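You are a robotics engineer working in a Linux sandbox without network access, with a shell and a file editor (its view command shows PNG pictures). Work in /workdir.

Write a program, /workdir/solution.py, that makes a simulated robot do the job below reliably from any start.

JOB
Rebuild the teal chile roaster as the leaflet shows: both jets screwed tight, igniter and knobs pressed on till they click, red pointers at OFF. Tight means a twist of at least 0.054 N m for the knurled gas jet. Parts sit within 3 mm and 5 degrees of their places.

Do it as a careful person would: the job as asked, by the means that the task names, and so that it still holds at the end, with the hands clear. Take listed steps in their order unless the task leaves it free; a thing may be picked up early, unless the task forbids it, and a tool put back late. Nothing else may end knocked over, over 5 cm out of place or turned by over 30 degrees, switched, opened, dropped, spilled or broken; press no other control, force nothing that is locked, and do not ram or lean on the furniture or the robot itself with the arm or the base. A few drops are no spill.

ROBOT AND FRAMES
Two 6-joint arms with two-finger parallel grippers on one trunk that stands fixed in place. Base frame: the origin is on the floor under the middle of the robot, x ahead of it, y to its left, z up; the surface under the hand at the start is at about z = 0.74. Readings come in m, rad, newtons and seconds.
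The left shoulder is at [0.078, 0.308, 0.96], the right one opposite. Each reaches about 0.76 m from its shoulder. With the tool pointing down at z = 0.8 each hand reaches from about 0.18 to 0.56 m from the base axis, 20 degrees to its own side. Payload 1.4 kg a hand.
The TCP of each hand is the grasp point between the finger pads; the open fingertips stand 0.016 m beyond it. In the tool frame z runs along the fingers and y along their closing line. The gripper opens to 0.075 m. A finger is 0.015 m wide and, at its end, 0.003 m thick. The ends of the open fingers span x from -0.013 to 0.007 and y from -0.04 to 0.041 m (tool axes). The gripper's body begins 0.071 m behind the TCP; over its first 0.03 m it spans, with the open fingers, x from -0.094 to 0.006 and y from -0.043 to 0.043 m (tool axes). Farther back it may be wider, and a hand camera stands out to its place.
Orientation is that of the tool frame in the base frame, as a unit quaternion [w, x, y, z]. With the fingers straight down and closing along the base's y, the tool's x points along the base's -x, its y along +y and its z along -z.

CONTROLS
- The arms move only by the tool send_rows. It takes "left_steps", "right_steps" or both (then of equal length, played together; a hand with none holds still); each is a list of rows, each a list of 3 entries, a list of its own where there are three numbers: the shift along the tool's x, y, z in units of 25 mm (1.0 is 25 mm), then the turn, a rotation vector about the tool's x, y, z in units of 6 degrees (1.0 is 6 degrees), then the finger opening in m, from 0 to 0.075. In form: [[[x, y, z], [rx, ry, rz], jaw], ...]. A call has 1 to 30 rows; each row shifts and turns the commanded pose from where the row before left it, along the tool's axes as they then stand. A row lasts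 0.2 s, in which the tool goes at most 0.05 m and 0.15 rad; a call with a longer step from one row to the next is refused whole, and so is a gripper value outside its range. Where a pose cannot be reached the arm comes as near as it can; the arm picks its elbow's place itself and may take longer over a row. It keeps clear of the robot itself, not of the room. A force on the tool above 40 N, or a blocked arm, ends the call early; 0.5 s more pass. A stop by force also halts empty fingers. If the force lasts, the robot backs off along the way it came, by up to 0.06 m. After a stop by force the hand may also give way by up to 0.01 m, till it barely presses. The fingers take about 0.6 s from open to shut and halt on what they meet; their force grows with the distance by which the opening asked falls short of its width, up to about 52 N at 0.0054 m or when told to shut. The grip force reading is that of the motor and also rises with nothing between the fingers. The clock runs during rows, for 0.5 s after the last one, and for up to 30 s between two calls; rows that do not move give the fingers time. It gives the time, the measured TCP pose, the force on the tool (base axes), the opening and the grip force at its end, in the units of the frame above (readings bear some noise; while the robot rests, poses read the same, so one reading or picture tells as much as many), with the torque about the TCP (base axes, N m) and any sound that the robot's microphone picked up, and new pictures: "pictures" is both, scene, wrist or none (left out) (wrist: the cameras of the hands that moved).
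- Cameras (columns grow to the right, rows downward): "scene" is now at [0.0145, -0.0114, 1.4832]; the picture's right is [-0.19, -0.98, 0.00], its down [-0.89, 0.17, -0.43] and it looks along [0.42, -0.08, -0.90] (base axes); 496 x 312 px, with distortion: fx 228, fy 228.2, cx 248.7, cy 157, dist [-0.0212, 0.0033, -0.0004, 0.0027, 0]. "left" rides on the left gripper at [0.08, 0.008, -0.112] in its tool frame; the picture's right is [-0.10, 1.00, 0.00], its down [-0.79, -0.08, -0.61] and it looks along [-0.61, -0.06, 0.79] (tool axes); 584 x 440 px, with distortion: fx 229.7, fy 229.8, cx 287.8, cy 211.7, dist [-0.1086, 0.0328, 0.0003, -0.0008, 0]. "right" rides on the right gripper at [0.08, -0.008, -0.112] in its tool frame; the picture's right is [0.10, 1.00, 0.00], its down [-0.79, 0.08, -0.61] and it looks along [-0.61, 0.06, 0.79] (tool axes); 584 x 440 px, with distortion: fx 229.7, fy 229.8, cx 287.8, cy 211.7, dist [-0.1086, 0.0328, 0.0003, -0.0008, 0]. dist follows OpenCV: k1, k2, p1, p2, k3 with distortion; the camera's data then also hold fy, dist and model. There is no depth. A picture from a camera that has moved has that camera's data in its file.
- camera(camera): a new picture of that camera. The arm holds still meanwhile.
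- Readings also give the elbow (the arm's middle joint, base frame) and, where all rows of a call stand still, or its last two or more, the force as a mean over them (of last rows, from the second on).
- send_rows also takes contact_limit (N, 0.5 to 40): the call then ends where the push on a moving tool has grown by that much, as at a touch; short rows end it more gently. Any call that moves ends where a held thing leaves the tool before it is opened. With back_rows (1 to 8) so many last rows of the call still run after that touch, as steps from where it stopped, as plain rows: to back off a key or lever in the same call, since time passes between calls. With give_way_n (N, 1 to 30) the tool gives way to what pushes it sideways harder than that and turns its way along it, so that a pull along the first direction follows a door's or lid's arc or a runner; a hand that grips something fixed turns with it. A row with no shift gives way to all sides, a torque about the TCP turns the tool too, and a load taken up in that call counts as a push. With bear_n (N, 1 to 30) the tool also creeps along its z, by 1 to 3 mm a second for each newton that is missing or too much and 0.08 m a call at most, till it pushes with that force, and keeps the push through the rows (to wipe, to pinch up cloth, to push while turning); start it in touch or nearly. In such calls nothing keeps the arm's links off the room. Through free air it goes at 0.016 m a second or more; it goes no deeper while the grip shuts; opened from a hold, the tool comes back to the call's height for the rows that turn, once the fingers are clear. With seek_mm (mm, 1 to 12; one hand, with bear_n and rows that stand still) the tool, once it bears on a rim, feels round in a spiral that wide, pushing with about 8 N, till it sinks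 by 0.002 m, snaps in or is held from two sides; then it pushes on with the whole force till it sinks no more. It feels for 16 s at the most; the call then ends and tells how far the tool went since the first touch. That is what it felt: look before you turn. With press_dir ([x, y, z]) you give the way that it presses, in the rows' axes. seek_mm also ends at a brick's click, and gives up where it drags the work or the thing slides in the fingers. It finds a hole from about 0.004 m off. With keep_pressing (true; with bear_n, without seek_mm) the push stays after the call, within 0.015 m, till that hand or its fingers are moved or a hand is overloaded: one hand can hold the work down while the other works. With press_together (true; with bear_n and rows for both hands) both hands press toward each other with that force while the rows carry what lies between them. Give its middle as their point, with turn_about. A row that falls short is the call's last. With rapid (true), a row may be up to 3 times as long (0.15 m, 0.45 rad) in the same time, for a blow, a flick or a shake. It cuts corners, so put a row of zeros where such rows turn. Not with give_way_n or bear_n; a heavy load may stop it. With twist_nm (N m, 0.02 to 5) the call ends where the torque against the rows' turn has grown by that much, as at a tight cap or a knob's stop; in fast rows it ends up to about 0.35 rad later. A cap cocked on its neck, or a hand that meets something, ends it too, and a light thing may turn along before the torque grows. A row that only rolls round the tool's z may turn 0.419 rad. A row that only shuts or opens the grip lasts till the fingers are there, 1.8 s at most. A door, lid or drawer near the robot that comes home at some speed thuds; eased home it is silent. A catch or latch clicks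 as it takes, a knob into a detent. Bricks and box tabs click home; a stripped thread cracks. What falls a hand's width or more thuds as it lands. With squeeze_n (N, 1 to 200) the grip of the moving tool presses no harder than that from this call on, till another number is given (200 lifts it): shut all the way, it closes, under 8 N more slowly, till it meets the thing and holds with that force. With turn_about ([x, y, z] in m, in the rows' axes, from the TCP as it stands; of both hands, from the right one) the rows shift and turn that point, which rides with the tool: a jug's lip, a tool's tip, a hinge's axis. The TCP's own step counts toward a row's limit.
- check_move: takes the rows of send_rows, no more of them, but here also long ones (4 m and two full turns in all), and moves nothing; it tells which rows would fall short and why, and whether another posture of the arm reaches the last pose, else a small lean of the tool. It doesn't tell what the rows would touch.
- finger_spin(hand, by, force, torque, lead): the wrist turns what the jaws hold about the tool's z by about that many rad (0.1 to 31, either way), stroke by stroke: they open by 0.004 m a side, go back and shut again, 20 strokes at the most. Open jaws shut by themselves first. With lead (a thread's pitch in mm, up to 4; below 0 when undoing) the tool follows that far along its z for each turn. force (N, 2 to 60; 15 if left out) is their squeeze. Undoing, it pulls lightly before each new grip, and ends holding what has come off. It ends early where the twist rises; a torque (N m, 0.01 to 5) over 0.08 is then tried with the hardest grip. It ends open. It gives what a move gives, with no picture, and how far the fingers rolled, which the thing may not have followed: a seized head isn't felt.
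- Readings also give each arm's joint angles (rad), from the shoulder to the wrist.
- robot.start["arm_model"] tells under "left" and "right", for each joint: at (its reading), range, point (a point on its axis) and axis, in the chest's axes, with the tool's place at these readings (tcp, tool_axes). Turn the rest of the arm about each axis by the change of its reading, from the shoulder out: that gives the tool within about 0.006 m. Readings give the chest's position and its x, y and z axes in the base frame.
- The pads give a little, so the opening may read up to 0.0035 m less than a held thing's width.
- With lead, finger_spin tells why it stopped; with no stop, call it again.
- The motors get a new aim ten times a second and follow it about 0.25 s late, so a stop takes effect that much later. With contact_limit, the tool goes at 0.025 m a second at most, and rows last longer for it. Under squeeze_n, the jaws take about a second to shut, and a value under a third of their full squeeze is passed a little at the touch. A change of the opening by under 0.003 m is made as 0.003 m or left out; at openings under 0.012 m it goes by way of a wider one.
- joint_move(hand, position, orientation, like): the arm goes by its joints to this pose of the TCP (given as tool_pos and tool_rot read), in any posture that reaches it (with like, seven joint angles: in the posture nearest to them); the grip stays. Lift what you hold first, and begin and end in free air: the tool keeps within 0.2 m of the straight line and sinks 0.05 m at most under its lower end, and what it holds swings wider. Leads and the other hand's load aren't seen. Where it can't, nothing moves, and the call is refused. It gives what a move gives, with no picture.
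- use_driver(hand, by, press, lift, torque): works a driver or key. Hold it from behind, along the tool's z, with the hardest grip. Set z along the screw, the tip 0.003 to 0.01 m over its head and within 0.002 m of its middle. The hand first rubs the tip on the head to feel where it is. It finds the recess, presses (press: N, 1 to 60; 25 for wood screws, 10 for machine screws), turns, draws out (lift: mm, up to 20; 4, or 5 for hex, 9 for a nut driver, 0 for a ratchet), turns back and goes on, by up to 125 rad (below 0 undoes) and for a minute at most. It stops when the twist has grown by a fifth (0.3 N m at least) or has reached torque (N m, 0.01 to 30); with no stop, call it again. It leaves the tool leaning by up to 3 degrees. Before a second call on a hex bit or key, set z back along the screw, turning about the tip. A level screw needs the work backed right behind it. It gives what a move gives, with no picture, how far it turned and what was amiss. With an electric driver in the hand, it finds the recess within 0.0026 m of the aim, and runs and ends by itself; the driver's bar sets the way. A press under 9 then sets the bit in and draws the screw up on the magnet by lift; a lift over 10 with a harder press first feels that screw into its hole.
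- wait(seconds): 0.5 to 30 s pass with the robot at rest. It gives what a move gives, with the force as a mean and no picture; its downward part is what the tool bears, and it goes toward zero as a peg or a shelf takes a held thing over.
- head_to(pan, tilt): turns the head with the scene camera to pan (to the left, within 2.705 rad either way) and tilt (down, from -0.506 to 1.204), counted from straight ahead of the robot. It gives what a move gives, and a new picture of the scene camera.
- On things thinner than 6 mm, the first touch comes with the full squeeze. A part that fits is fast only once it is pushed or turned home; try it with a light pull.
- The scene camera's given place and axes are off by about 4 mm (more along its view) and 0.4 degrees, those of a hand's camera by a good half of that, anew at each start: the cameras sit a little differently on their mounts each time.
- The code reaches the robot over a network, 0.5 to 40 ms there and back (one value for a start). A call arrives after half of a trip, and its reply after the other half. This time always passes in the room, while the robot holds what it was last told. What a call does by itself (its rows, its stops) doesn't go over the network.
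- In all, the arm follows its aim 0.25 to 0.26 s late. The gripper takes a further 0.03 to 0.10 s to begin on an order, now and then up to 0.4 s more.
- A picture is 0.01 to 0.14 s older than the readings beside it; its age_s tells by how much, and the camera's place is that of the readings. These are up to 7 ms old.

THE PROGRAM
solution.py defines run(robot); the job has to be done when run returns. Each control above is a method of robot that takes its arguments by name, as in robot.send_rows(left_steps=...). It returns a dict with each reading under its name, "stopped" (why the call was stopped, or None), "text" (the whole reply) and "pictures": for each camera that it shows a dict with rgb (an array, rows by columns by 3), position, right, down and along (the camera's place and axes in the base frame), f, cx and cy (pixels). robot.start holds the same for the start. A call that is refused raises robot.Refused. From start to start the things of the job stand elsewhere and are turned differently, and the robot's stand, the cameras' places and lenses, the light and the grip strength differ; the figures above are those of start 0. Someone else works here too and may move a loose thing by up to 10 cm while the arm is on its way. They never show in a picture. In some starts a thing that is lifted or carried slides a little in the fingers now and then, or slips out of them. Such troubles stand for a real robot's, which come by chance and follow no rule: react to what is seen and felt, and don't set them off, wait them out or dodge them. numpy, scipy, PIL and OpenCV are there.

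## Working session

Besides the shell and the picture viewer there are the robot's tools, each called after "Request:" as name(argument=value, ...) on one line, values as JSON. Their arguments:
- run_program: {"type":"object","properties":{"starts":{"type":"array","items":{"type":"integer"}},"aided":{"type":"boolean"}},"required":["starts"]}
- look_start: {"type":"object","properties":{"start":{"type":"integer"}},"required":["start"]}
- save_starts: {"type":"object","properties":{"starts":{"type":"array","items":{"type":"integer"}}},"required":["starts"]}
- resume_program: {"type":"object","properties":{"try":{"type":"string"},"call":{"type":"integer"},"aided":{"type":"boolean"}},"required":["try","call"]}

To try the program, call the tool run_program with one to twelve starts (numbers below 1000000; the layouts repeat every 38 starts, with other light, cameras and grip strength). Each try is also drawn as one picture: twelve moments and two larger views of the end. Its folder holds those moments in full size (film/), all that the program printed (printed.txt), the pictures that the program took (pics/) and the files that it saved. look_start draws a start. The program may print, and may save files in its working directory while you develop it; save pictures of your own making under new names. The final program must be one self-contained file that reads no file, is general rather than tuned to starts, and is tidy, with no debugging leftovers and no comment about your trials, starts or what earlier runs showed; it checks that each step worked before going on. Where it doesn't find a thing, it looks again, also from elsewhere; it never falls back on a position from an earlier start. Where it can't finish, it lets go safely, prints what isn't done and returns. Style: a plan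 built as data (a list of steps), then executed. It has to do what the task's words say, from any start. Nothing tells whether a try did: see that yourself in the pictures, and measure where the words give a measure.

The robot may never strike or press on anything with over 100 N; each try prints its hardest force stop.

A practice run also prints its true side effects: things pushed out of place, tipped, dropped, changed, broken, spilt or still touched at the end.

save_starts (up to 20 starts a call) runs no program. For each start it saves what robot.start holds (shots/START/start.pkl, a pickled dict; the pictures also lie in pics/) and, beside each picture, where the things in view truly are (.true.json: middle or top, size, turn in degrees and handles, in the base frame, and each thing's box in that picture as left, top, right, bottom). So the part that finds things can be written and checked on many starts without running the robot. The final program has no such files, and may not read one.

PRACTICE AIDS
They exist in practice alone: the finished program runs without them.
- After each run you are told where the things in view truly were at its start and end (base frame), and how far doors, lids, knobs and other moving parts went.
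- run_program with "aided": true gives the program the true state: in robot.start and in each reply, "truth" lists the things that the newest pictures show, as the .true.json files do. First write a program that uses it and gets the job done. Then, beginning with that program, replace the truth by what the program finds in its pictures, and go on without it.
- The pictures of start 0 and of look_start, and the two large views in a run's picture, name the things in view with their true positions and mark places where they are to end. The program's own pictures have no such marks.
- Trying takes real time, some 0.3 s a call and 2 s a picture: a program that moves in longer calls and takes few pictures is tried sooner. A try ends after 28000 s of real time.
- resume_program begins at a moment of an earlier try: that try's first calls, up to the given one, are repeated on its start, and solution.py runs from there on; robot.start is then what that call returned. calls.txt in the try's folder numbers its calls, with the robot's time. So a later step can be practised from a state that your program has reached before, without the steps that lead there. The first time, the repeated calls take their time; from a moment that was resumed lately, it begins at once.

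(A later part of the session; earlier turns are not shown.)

View /workdir/v/a.png

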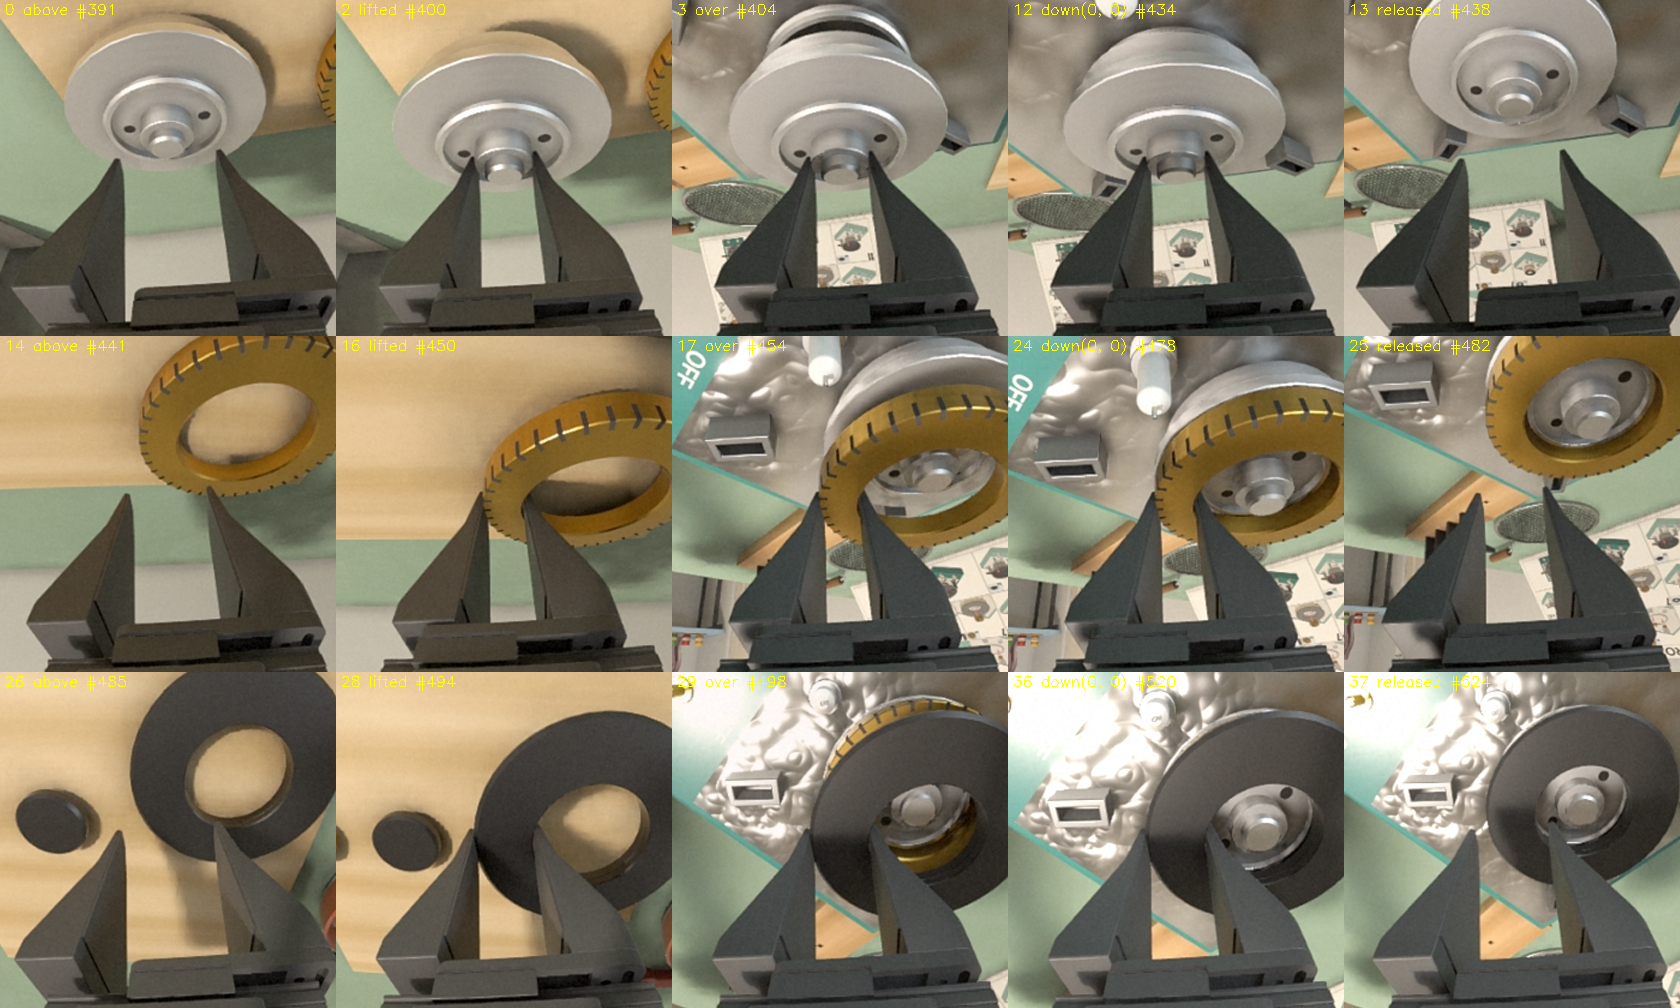

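```bash
cd /workdir; ls; ls src tools; cat src/00* src/05* src/10* src/20*
```

```text
pics
runs
shots
solution.py
src
start0
tools
v
src:
05_dev.py
10_geometry.py
20_arm.py
30_solids.py
40_vision.py
50_roaster.py
55_hand.py
60_calibration.py
70_arm.py
80_bench.py

tools:
__pycache__
build.py
core.py
dev.py
dv.py
eng.py
err1.py
err2.py
fing.py
geo1.pkl
geo1.py
geo2.pkl
geo2.py
mont.py
pr.sh
vis.py
def note(*a):
    pass


import itertools
from dataclasses import dataclass

import cv2
import numpy as np
from scipy.spatial import ConvexHull
from scipy.spatial.transform import Rotation


class Trouble(Exception):
    """A step did not work out."""


# ---------------------------------------------------------------- geometry
# Lengths are in mm, poses are 4 x 4 matrices, and a twist is a shift and a
# rotation vector in base axes, taken about the pose's own origin.

def frame(p=(0, 0, 0), w=(0, 0, 0)):
    T = np.eye(4)
    T[:3, :3] = cv2.Rodrigues(np.array(w, float))[0]
    T[:3, 3] = p
    return T


def at(x, y, z, yaw=0.0):
    return frame((x, y, z), (0, 0, np.radians(yaw)))


def inv(T):
    return np.linalg.inv(T)


def carry(T, points):
    return np.asarray(points, float) @ T[:3, :3].T + T[:3, 3]


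def twist(A, B):
    """The twist that takes pose B to pose A."""
    turn = Rotation.from_matrix(A[:3, :3] @ B[:3, :3].T).as_rotvec()
    return np.r_[A[:3, 3] - B[:3, 3], turn]


def nudge(T, d):
    out = frame(T[:3, 3] + d[:3], d[3:])
    out[:3, :3] = out[:3, :3] @ T[:3, :3]
    return out


def raised(T, height):
    return at(0, 0, height) @ T


def yaw_of(T):
    return np.degrees(np.arctan2(T[1, 0] - T[0, 1], T[0, 0] + T[1, 1]))


def tilt_of(T):
    return np.degrees(np.arccos(np.clip(abs(T[2, 2]), 0, 1)))


def wrap(angle, period=360.0):
    return (angle + period / 2) % period - period / 2


def norm(v):
    return np.linalg.norm(v, axis=-1)


def hand_pose(p, yaw=0.0, lean=0.0, side=0.0):
    """Fingers down at p, turned by yaw, their tips leaning ahead and to the left."""
    down = np.diag([-1.0, 1, -1, 1])
    return (at(*p, yaw) @ frame(w=(np.radians(side), 0, 0))
            @ frame(w=(0, -np.radians(lean), 0)) @ down)


# -------------------------------------------------------------- kinematics

SHOULDER = {"left": np.array([60.0, 300, 960]), "right": np.array([60.0, -300, 960])}
LINKS = (0.0, 20.0, 264.0, 252.2, 73.9, 0.0)    # along x, before each joint
AXES = np.eye(3)[[2, 1, 1, 1, 2, 0]]
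FLANGE = frame((166.4, 0, -44), (0, np.pi / 2, 0))
LOW = np.array([-2.0, -3.0, 0.2, -1.29, -1.5, -2.05])
HIGH = np.array([2.0, 0.45, 2.7, 1.77, 1.5, 2.05])
STIFFNESS = np.array([80e3, 80e3, 80e3, 10e3, 10e3, 10e3])    # N mm / rad


def forward(side, q):
    """Tool pose and Jacobian at the joint angles q."""
    T = frame(SHOULDER[side])
    points, axes = [], []
    for link, axis, angle in zip(LINKS, AXES, q):
        T = T @ frame((link, 0, 0), axis * angle)
        points.append(T[:3, 3])
        axes.append(T[:3, :3] @ axis)
    T = T @ FLANGE
    return T, np.vstack([np.cross(axes, T[:3, 3] - points).T, np.transpose(axes)])


def inverse(side, T):
    """Joint angles for one pose or many, and their margin to the limits.

    A pose out of reach gets a negative margin and the angles of the pose
    drawn in toward the shoulder at the same height."""
    x, z = T[..., :3, 0], T[..., :3, 2]
    w = T[..., :3, 3] - FLANGE[0, 3] * z + FLANGE[2, 3] * x - SHOULDER[side]
    swing = np.arctan2(w[..., 1], w[..., 0])
    out = np.stack([np.cos(swing), np.sin(swing), 0 * swing], -1)
    down = np.arctan2(-z[..., 2], (z * out).sum(-1))
    aside = np.arcsin(np.clip(np.cross(out, z)[..., 2], -1, 1))
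    k = np.sin(down)[..., None] * out + np.cos(down)[..., None] * [0, 0, 1]
    roll = np.arctan2((x * np.cross(k, z)).sum(-1), -(x * k).sum(-1))
    a, b = LINKS[2:4]
    r = norm(w[..., :2]) - LINKS[1] - LINKS[4] * np.cos(down)
    h = w[..., 2] + LINKS[4] * np.sin(down)
    r_max = np.sqrt(np.maximum(a * a + b * b + 2 * a * b * np.cos(LOW[2]) - h * h, 1))
    spare = (r_max - r) / 100
    r = np.minimum(r, r_max)
    bend = np.arccos(np.clip((r * r + h * h - a * a - b * b) / (2 * a * b), -1, 1))
    lift = -np.arctan2(h, r) - np.arctan2(b * np.sin(bend), a + b * np.cos(bend))
    q = np.stack([swing, lift, bend, down - lift - bend, aside, roll], -1)
    margins = np.minimum(q - LOW, HIGH - q)
    margins[..., 2] = np.minimum(spare, HIGH[2] - bend)
    return q, margins.min(-1)

cat: 'src/00*': No such file or directory
```

```bash
cd /workdir; cat src/30* src/40* src/50* src/55*
```

```text
# ------------------------------------------------------------------ solids
# A thing's shape is a list of tubes and convex hulls. Each gives its edges as
# rows of (point, tangent) and the distance at which rays enter it.

def segment(a, b, step):
    a, b = np.array(a, float), np.array(b, float)
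    count = max(1, round(norm(b - a) / step))
    share = (np.arange(count)[:, None] + 0.5) / count
    return np.hstack([a + share * (b - a), np.tile((b - a) / norm(b - a), (count, 1))])


def circle(centre, radius, step):
    count = max(8, round(2 * np.pi * radius / step))
    a = (np.arange(count) + 0.5) * 2 * np.pi / count
    c, s, zero = np.cos(a), np.sin(a), 0 * a
    return np.hstack([centre + radius * np.c_[c, s, zero], np.c_[-s, c, zero]])


def outline(corners, step):
    return np.vstack([segment(a, b, step) for a, b in zip(corners, np.roll(corners, -1, 0))])


def carry_edges(T, edges):
    return np.hstack([carry(T, edges[:, :3]), edges[:, 3:6] @ T[:3, :3].T, edges[:, 6:]])


class Tube:
    def __init__(self, colour, outer, z0, z1, inner=0.0, pose=np.eye(4)):
        self.colour, self.outer, self.inner = colour, outer, inner
        self.z0, self.z1, self.pose, self.back = z0, z1, pose, inv(pose)

    def rims(self, step):
        return [circle((0, 0, z), r, step) for r in (self.outer, self.inner) if r
                for z in (self.z0, self.z1)]

    def points(self, step):
        return carry(self.pose, np.vstack(self.rims(step))[:, :3])

    def edges(self, eye, step):
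        eye = carry(self.back, eye)
        edges = self.rims(step)
        if norm(eye[:2]) > self.outer:
            half = np.arccos(self.outer / norm(eye[:2]))
            for a in np.arctan2(eye[1], eye[0]) + np.array([half, -half]):
                x, y = self.outer * np.cos(a), self.outer * np.sin(a)
                edges.append(segment((x, y, self.z0), (x, y, self.z1), step))
        return carry_edges(self.pose, np.vstack(edges))

    def entry(self, eye, rays):
        o, d = carry(self.back, eye), rays @ self.back[:3, :3].T + 1e-9
        a, b = (d[:, :2] ** 2).sum(1), d[:, :2] @ o[:2]

        def within(radius):
            half = np.sqrt(np.maximum(b * b - a * (o[:2] @ o[:2] - radius ** 2), 0))
            return (-b - half) / a, (-b + half) / a

        t0, t1 = (self.z0 - o[2]) / d[:, 2], (self.z1 - o[2]) / d[:, 2]
        enter, leave = within(self.outer)
        enter = np.maximum(enter, np.minimum(t0, t1))
        leave = np.minimum(leave, np.maximum(t0, t1))
        bore_in, bore_out = within(self.inner)
        enter = np.where((enter > bore_in) & (enter < bore_out), bore_out, enter)
        return np.where((enter < leave) & (enter > 0), enter, np.inf)


class Hull:
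    def __init__(self, colour, corners):
        self.colour = colour
        hull = ConvexHull(corners)
        self.planes = np.unique(hull.equations.round(6), axis=0)
        self.creases = [hull.points[np.delete(face, k)]
                        for i, face in enumerate(hull.simplices)
                        for k, j in enumerate(hull.neighbors[i])
                        if i < j and hull.equations[i, :3] @ hull.equations[j, :3] < 0.999]
        self.corners = hull.points[hull.vertices]

    def points(self, step):
        return np.vstack([self.corners, self.edges(None, step)[:, :3]])

    def edges(self, eye, step):
        return np.vstack([segment(a, b, step) for a, b in self.creases])

    def entry(self, eye, rays):
        rate = rays @ self.planes[:, :3].T + 1e-12
        t = -(self.planes[:, :3] @ eye + self.planes[:, 3]) / rate
        enter = np.where(rate < 0, t, -np.inf).max(1)
        leave = np.where(rate > 0, t, np.inf).min(1)
        return np.where((enter < leave) & (enter > 0), enter, np.inf)


def box(colour, xs, ys, zs, pose=np.eye(4)):
    return Hull(colour, carry(pose, list(itertools.product(xs, ys, zs))))


def cast(bodies, eye, rays):
    """Distance and colour of what each ray meets first among (shape, pose) pairs."""
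    depth, colour = np.full(len(rays), np.inf), np.full(len(rays), -1)
    for shape, pose in bodies:
        origin, local = carry(inv(pose), eye), rays @ pose[:3, :3]
        for solid in shape:
            t = solid.entry(origin, local)
            colour[t < depth] = solid.colour
            depth = np.minimum(depth, t)
    return depth, colour


# ------------------------------------------------------------------ vision

TEAL, BRASS, RED, BLACK, WHITE, METAL, WOOD, FINGER = range(8)    # colours of solids
LIGHT, TEALNESS, YELLOWNESS, REDNESS = range(4)                   # bands of a picture


def ramp(x, low, high):
    return np.clip((x - low) / (high - low), 0, 1)


def camera_pose(picture):
    T = frame(1000 * np.array(picture["position"]))
    axes = np.transpose([picture["right"], picture["down"], picture["along"]])
    T[:3, :3] = Rotation.from_matrix(axes).as_matrix()
    return T


class Shot:
    """A picture, its camera's pose, and the known bodies that may hide things in it."""

    def __init__(self, picture, pose, bodies=()):
        self.rgb, self.pose, self.bodies = picture["rgb"], pose, list(bodies)
        self.focal = np.array([picture["f"], picture.get("fy", picture["f"])])
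        self.centre = np.array([picture["cx"], picture["cy"]])
        self.dist = np.array(picture.get("dist", np.zeros(5)), float)
        r, g, b = cv2.split(cv2.GaussianBlur(self.rgb.astype(np.float32), (0, 0), 0.7))
        s = (r + g + b) / 3 + 12
        self.bands = np.dstack([np.log(s), (g + b - 2 * r) / (2 * s),
                                (r + 0.5 * g - 1.5 * b) / (1.5 * s), (r - g) / s])
        self.likeness = colour_likeness(self.bands)

    @property
    def eye(self):
        return self.pose[:3, 3]

    def project(self, points):
        Y = (np.asarray(points, float) - self.eye) @ self.pose[:3, :3]
        depth = np.maximum(Y[..., 2], 0.3 * norm(Y))
        x, y = Y[..., 0] / depth, Y[..., 1] / depth
        r2 = x * x + y * y
        k1, k2, p1, p2, k3 = self.dist
        gain = 1 + r2 * (k1 + r2 * (k2 + r2 * k3))
        u = x * gain + 2 * p1 * x * y + p2 * (r2 + 2 * x * x)
        v = y * gain + 2 * p2 * x * y + p1 * (r2 + 2 * y * y)
        return np.stack([u, v], -1) * self.focal + self.centre

    def rays(self, pixels):
        flat = ((np.asarray(pixels, float) - self.centre) / self.focal).reshape(-1, 1, 2)
        flat = cv2.undistortPoints(flat, np.eye(3), self.dist)[:, 0]
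        rays = np.c_[flat, np.ones(len(flat))] @ self.pose[:3, :3].T
        return rays / norm(rays)[:, None]

    def inside(self, pixels, border=3):
        size = np.array(self.rgb.shape[1::-1])
        return ((pixels >= border) & (pixels < size - border)).all(-1)

    def sample(self, image, pixels):
        """Values of an image at a two-dimensional array of pixel positions."""
        return cv2.remap(image, pixels.astype(np.float32), None, cv2.INTER_LINEAR,
                         borderMode=cv2.BORDER_REPLICATE)

    def sees(self, points, bodies=(), slack=1.0):
        """Which points lie in the picture with nothing known in front of them."""
        rays = points - self.eye
        depth, _ = cast([*self.bodies, *bodies], self.eye, rays / norm(rays)[:, None])
        return self.inside(self.project(points)) & (depth > norm(rays) - slack)


def colour_likeness(bands):
    """For each colour, how much each pixel looks like it, from 0 to 1."""
    light, teal, yellow, red = cv2.split(bands)
    return {TEAL: ramp(teal, 0.35, 0.55)}


def edge_normals(shot, edges):
    """Pixel positions of edge points, and unit vectors toward the edges' left."""
    pixels = shot.project(edges[:, :3])
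    along = shot.project(edges[:, :3] + 0.1 * edges[:, 3:6]) - pixels
    along /= norm(along)[:, None] + 1e-12
    return pixels, np.c_[along[:, 1], -along[:, 0]]


def edge_profiles(shot, image, pixels, normals, reach):
    """The image across each edge point, in half pixels, smoothed along the edge."""
    steps = np.arange(-reach - 2, reach + 2.01, 0.5)
    across = pixels[:, None] + steps[:, None] * normals[:, None]
    along = 0.8 * np.c_[-normals[:, 1], normals[:, 0]][:, None]
    return sum(shot.sample(image, across + k * along) for k in (-1, 0, 1)) / 3


def best_peaks(response, reach):
    """Offset in pixels and weight of the best peak near the middle of each row."""
    steps = 0.5 * (np.arange(response.shape[1]) - (response.shape[1] - 1) / 2)
    middle = response[:, 1:-1]
    peaks = (middle >= response[:, :-2]) & (middle > response[:, 2:])
    merit = np.where(peaks, middle * np.exp(-(steps[1:-1] / reach) ** 2), 0)
    rows, best = np.arange(len(response)), merit.argmax(1) + 1
    before, peak, after = (response[rows, best + k] for k in (-1, 0, 1))
    found = merit.max(1) > 0
    offset = steps[best] + 0.25 * (before - after) / np.minimum(before - 2 * peak + after, -1e-9)
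    return np.where(found, offset, 0), np.where(found, ramp(peak, 0, 0.15) ** 2, 0)


@dataclass
class Fit:
    pose: np.ndarray
    score: float           # the share of the model's edges that were found in place
    count: int             # how many of its edge points were in view
    information: np.ndarray


def fit_edges(shot, model, pose, spread, reaches):
    """Move a model until its edges lie on the picture's.

    spread is the covariance of the first guess, and reaches are the distances
    in pixels over which edges are looked for, round by round."""
    guess, prior = pose, inv(spread)
    for reach in reaches:
        points, pixels, normals, offset, weight = model.measure(shot, pose, reach)
        shifts = np.stack([((shot.project(points + 0.1 * e) - pixels) * normals).sum(1) / 0.1
                           for e in np.eye(3)], 1)
        J = np.hstack([shifts, np.cross(points - pose[:3, 3], shifts)])
        step, pull = np.zeros(6), prior @ twist(pose, guess)
        for k in range(6):
            scale = max(0.6, 0.6 * reach * 0.7 ** k)
            robust = weight / (1 + ((offset - J @ step) / scale) ** 2) ** 2
            information = J.T @ (J * robust[:, None])
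            step = np.linalg.solve(information + prior, J.T @ (robust * offset) - pull)
        pose = nudge(pose, step)
    score = weight[abs(offset - J @ step) < 1].sum() / max(1, len(weight))
    return Fit(pose, score, len(weight), information)


def spread(shift, height, tilt, turn):
    """Covariance of a pose from its deviations in mm and degrees."""
    return np.diag(np.r_[shift, shift, height, np.radians([tilt, tilt, turn])] ** 2)


def grid(centre, reach, step):
    xs, ys = (np.arange(-r, r + 1e-6, step) for r in np.broadcast_to(reach, 2))
    return np.array([(centre[0] + x, centre[1] + y, 0) for x in xs for y in ys])


def best_apart(places, scores, apart, count):
    """Indices of the best scores whose places lie apart from each other."""
    scores, chosen = scores.copy(), []
    while len(chosen) < count and scores.max() > -np.inf:
        chosen.append(scores.argmax())
        scores[norm(places - places[chosen[-1]]) < apart] = -np.inf
    return chosen


# ------------------------------------------------------------- the roaster
# Its frame: origin in the middle of the burner on the top face, x toward the
# back, y to the left of someone who stands at the knobs.

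TABLE, ROASTER_TOP = 740.0, 800.0
STUDS = [(0.0, 23.0), (0.0, -23.0)]
SOCKET = (-75.1, 0.0)
STEMS = [(-139.8, 56.0), (-139.8, -56.0)]
SLOT_ANGLES = (45, 135, 225, 315)


class Roaster:
    body = [box(TEAL, (-175, 110), (-125, 125), (-54, -1)),
            box(METAL, (-99, 104), (-118, 118), (-2, -0.7))]
    fittings = ([Tube(METAL, 45, 0, 6.6, 40.2), Tube(METAL, 9.4, 0, 8.7, pose=at(*SOCKET, 0))]
                + [Tube(BRASS, 3, 0, 9, pose=at(*p, 0)) for p in STUDS]
                + [Tube(BRASS, 3, 0, 17, pose=at(*p, 0)) for p in STEMS]
                + [box(METAL, (86, 117), (-7.5, 7.5), (0, 16.3), at(0, 0, 0, a))
                   for a in SLOT_ANGLES])
    shape = body + fittings

    def __init__(self):
        """Rows of point, tangent, band, order (1 a step, 2 a line) and sign."""
        def oblong(x0, x1, half, z, step):
            return outline(np.array([(x0, -half, z), (x1, -half, z),
                                     (x1, half, z), (x0, half, z)]), step)

        plain, dark, paint = (LIGHT, 1, 0), (LIGHT, 1, -1), (LIGHT, 2, 1)
        marks = [(oblong(-99.2, 104.3, 118.1, -0.7, 6), (TEALNESS, 1, -1)),
                 (circle((0, 0, 6.6), 45.1, 6), plain), (circle((0, 0, 6.6), 40.2, 5), plain),
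                 (circle((*SOCKET, 8.7), 2.8, 2), dark), (circle((*SOCKET, 8.7), 9.4, 4), plain)]
        marks += [(carry_edges(at(0, 0, 0, a), oblong(89.6, 113.7, 3.75, 16.3, 3)), dark)
                  for a in SLOT_ANGLES]
        strokes = [(-2.1, 37.6, 7.1, 37.6), (-2.1, 31, 7.1, 31), (-2.1, 26, 7.1, 26),
                   (2.5, 35.8, 2.5, 32.8), (-0.6, -25.5, 5.2, -25.5), (-0.6, -26.5, -0.6, -30.5),
                   (27.9, 0.6, 34.3, 0.6), (34.3, -0.4, 34.3, -3.9),
                   (27.9, -6.4, 34.3, -6.4), (34.3, -7.4, 34.3, -10.9)]
        lettering = np.vstack([segment((a, b, 0), (c, d, 0), 2.5) for a, b, c, d in strokes]
                              + [circle((2.3, -35, 0), 2.9, 3), circle((31.1, 7.1, 0), 3.2, 3)])
        for stem in STEMS:
            marks += [(circle((*stem, 0.3), 6.9, 3), (YELLOWNESS, 1, 1)),
                      (carry_edges(at(*stem, 0), lettering), paint)]
        self.edges = np.vstack([np.c_[rows, np.tile(kind, (len(rows), 1))] for rows, kind in marks])

    def measure(self, shot, pose, reach):
        edges = carry_edges(pose, self.edges)
        edges = edges[shot.sees(edges[:, :3], [(self.fittings, pose)], slack=3)]
        if len(edges) < 10:
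            raise Trouble("the roaster is out of view")
        pixels, normals = edge_normals(shot, edges)
        band, order, sign = edges[:, 6].astype(int), edges[:, 7:8], edges[:, 8:9]
        profile = edge_profiles(shot, shot.bands, pixels, normals, reach)
        profile = profile[np.arange(len(edges)), :, band]
        response = np.where(order == 1, profile[:, 5:-1] - profile[:, 1:-5],
                            profile[:, 3:-3] - (profile[:, 6:] + profile[:, :-6]) / 2)
        response = np.where(sign == 0, abs(response), response * sign)
        return edges[:, :3], pixels, normals, *best_peaks(response, reach)

    def candidates(self, shot, guess, reach, step, turns, count):
        """The poses around a guess at which the teal in the picture fits best."""
        offsets, poses, scores = grid((0, 0), reach, step), [], []
        for turn in turns:
            pose = guess @ at(0, 0, 0, turn)
            points = carry(pose, grid((-32, 0), (216, 180), 12))
            points = points[shot.sees(points)]
            rays = (points - shot.eye) / norm(points - shot.eye)[:, None]
            depth, colour = cast([(self.body, pose)], shot.eye, rays)
            points[colour >= 0] = (shot.eye + rays * depth[:, None])[colour >= 0]
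            pixels = shot.project(points + offsets[:, None])
            teal = shot.sample(shot.likeness[TEAL], pixels) * shot.inside(pixels)
            scores.append(teal @ np.where(colour == TEAL, 1.0, -0.7) / max(1, (colour == TEAL).sum()))
            poses += [frame(offset) @ pose for offset in offsets]
        scores, poses = np.concatenate(scores), np.array(poses)
        return poses[best_apart(poses[:, :3, 3], scores, 2 * step, count)]


ROASTER = Roaster()


# ------------------------------------------------------------- the gripper

FINGER_FACE = [(6, 16), (-3, 15), (-12, 7), (-34, -25), (-75, -66), (7, -66)]    # x, z
FINGER_CORNERS = np.array([(x, y, z) for x, z in FINGER_FACE
                           for y in (0, np.interp(-z, (-16, 12, 66), (2.5, 8.5, 24)))])
HAND_BODY = [box(FINGER, (-94, 7), (-45, 45), (-101, -66)),
             box(FINGER, (-76, -12), (-32, 32), (-190, -101))]
CAMERA_BODY = box(FINGER, (62, 100), (-26, 26), (-138, -100))


def hand_shape(opening):
    """The gripper in the tool frame, without its camera."""
    return [Hull(FINGER, (FINGER_CORNERS + (0, opening / 2, 0)) * (1, sign, 1))
            for sign in (1, -1)] + HAND_BODY


def pinch(point, yaw, lean=0.0, side=0.0):
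    """The hand pose whose fingertips just reach down to a point."""
    point = np.add(point, (0, 0, 4.5 * abs(np.sin(np.radians(lean)))))
    return hand_pose(point, yaw, lean, side) @ at(-1.5, 0, -16)


class Fingers:
    """The outline of both fingers as their own camera sees it."""

    RIM = np.array([(-34, 0, -25), (-25.1, 0, -12), (-17.8, 0, 0), (-11.6, 0, 7), (-7.2, 0, 12),
                    (-2.9, 0, 15), (4.2, 0.9, 16), (6.2, 2.2, 16), (5, 3.7, 14), (5, 4.8, 8),
                    (5, 6.2, 0), (5, 8.6, -12), (5, 12.2, -20), (5, 16.3, -30), (5, 20.6, -40)])

    def __init__(self, opening):
        rims = [(self.RIM + (0, opening / 2, 0)) * (1, sign, 1) for sign in (1, -1)]
        self.edges = np.vstack([segment(a, b, 2.5) for rim in rims for a, b in zip(rim, rim[1:])])

    def measure(self, shot, pose, reach):
        edges = carry_edges(pose, self.edges)
        pixels, normals = edge_normals(shot, edges)
        profile = edge_profiles(shot, np.exp(shot.bands[..., LIGHT] / 2), pixels, normals, reach)
        response = 2 * abs(profile[:, 5:-1] - profile[:, 1:-5]) / profile.mean(1, keepdims=True)
        return edges[:, :3], pixels, normals, *best_peaks(response, reach)
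```

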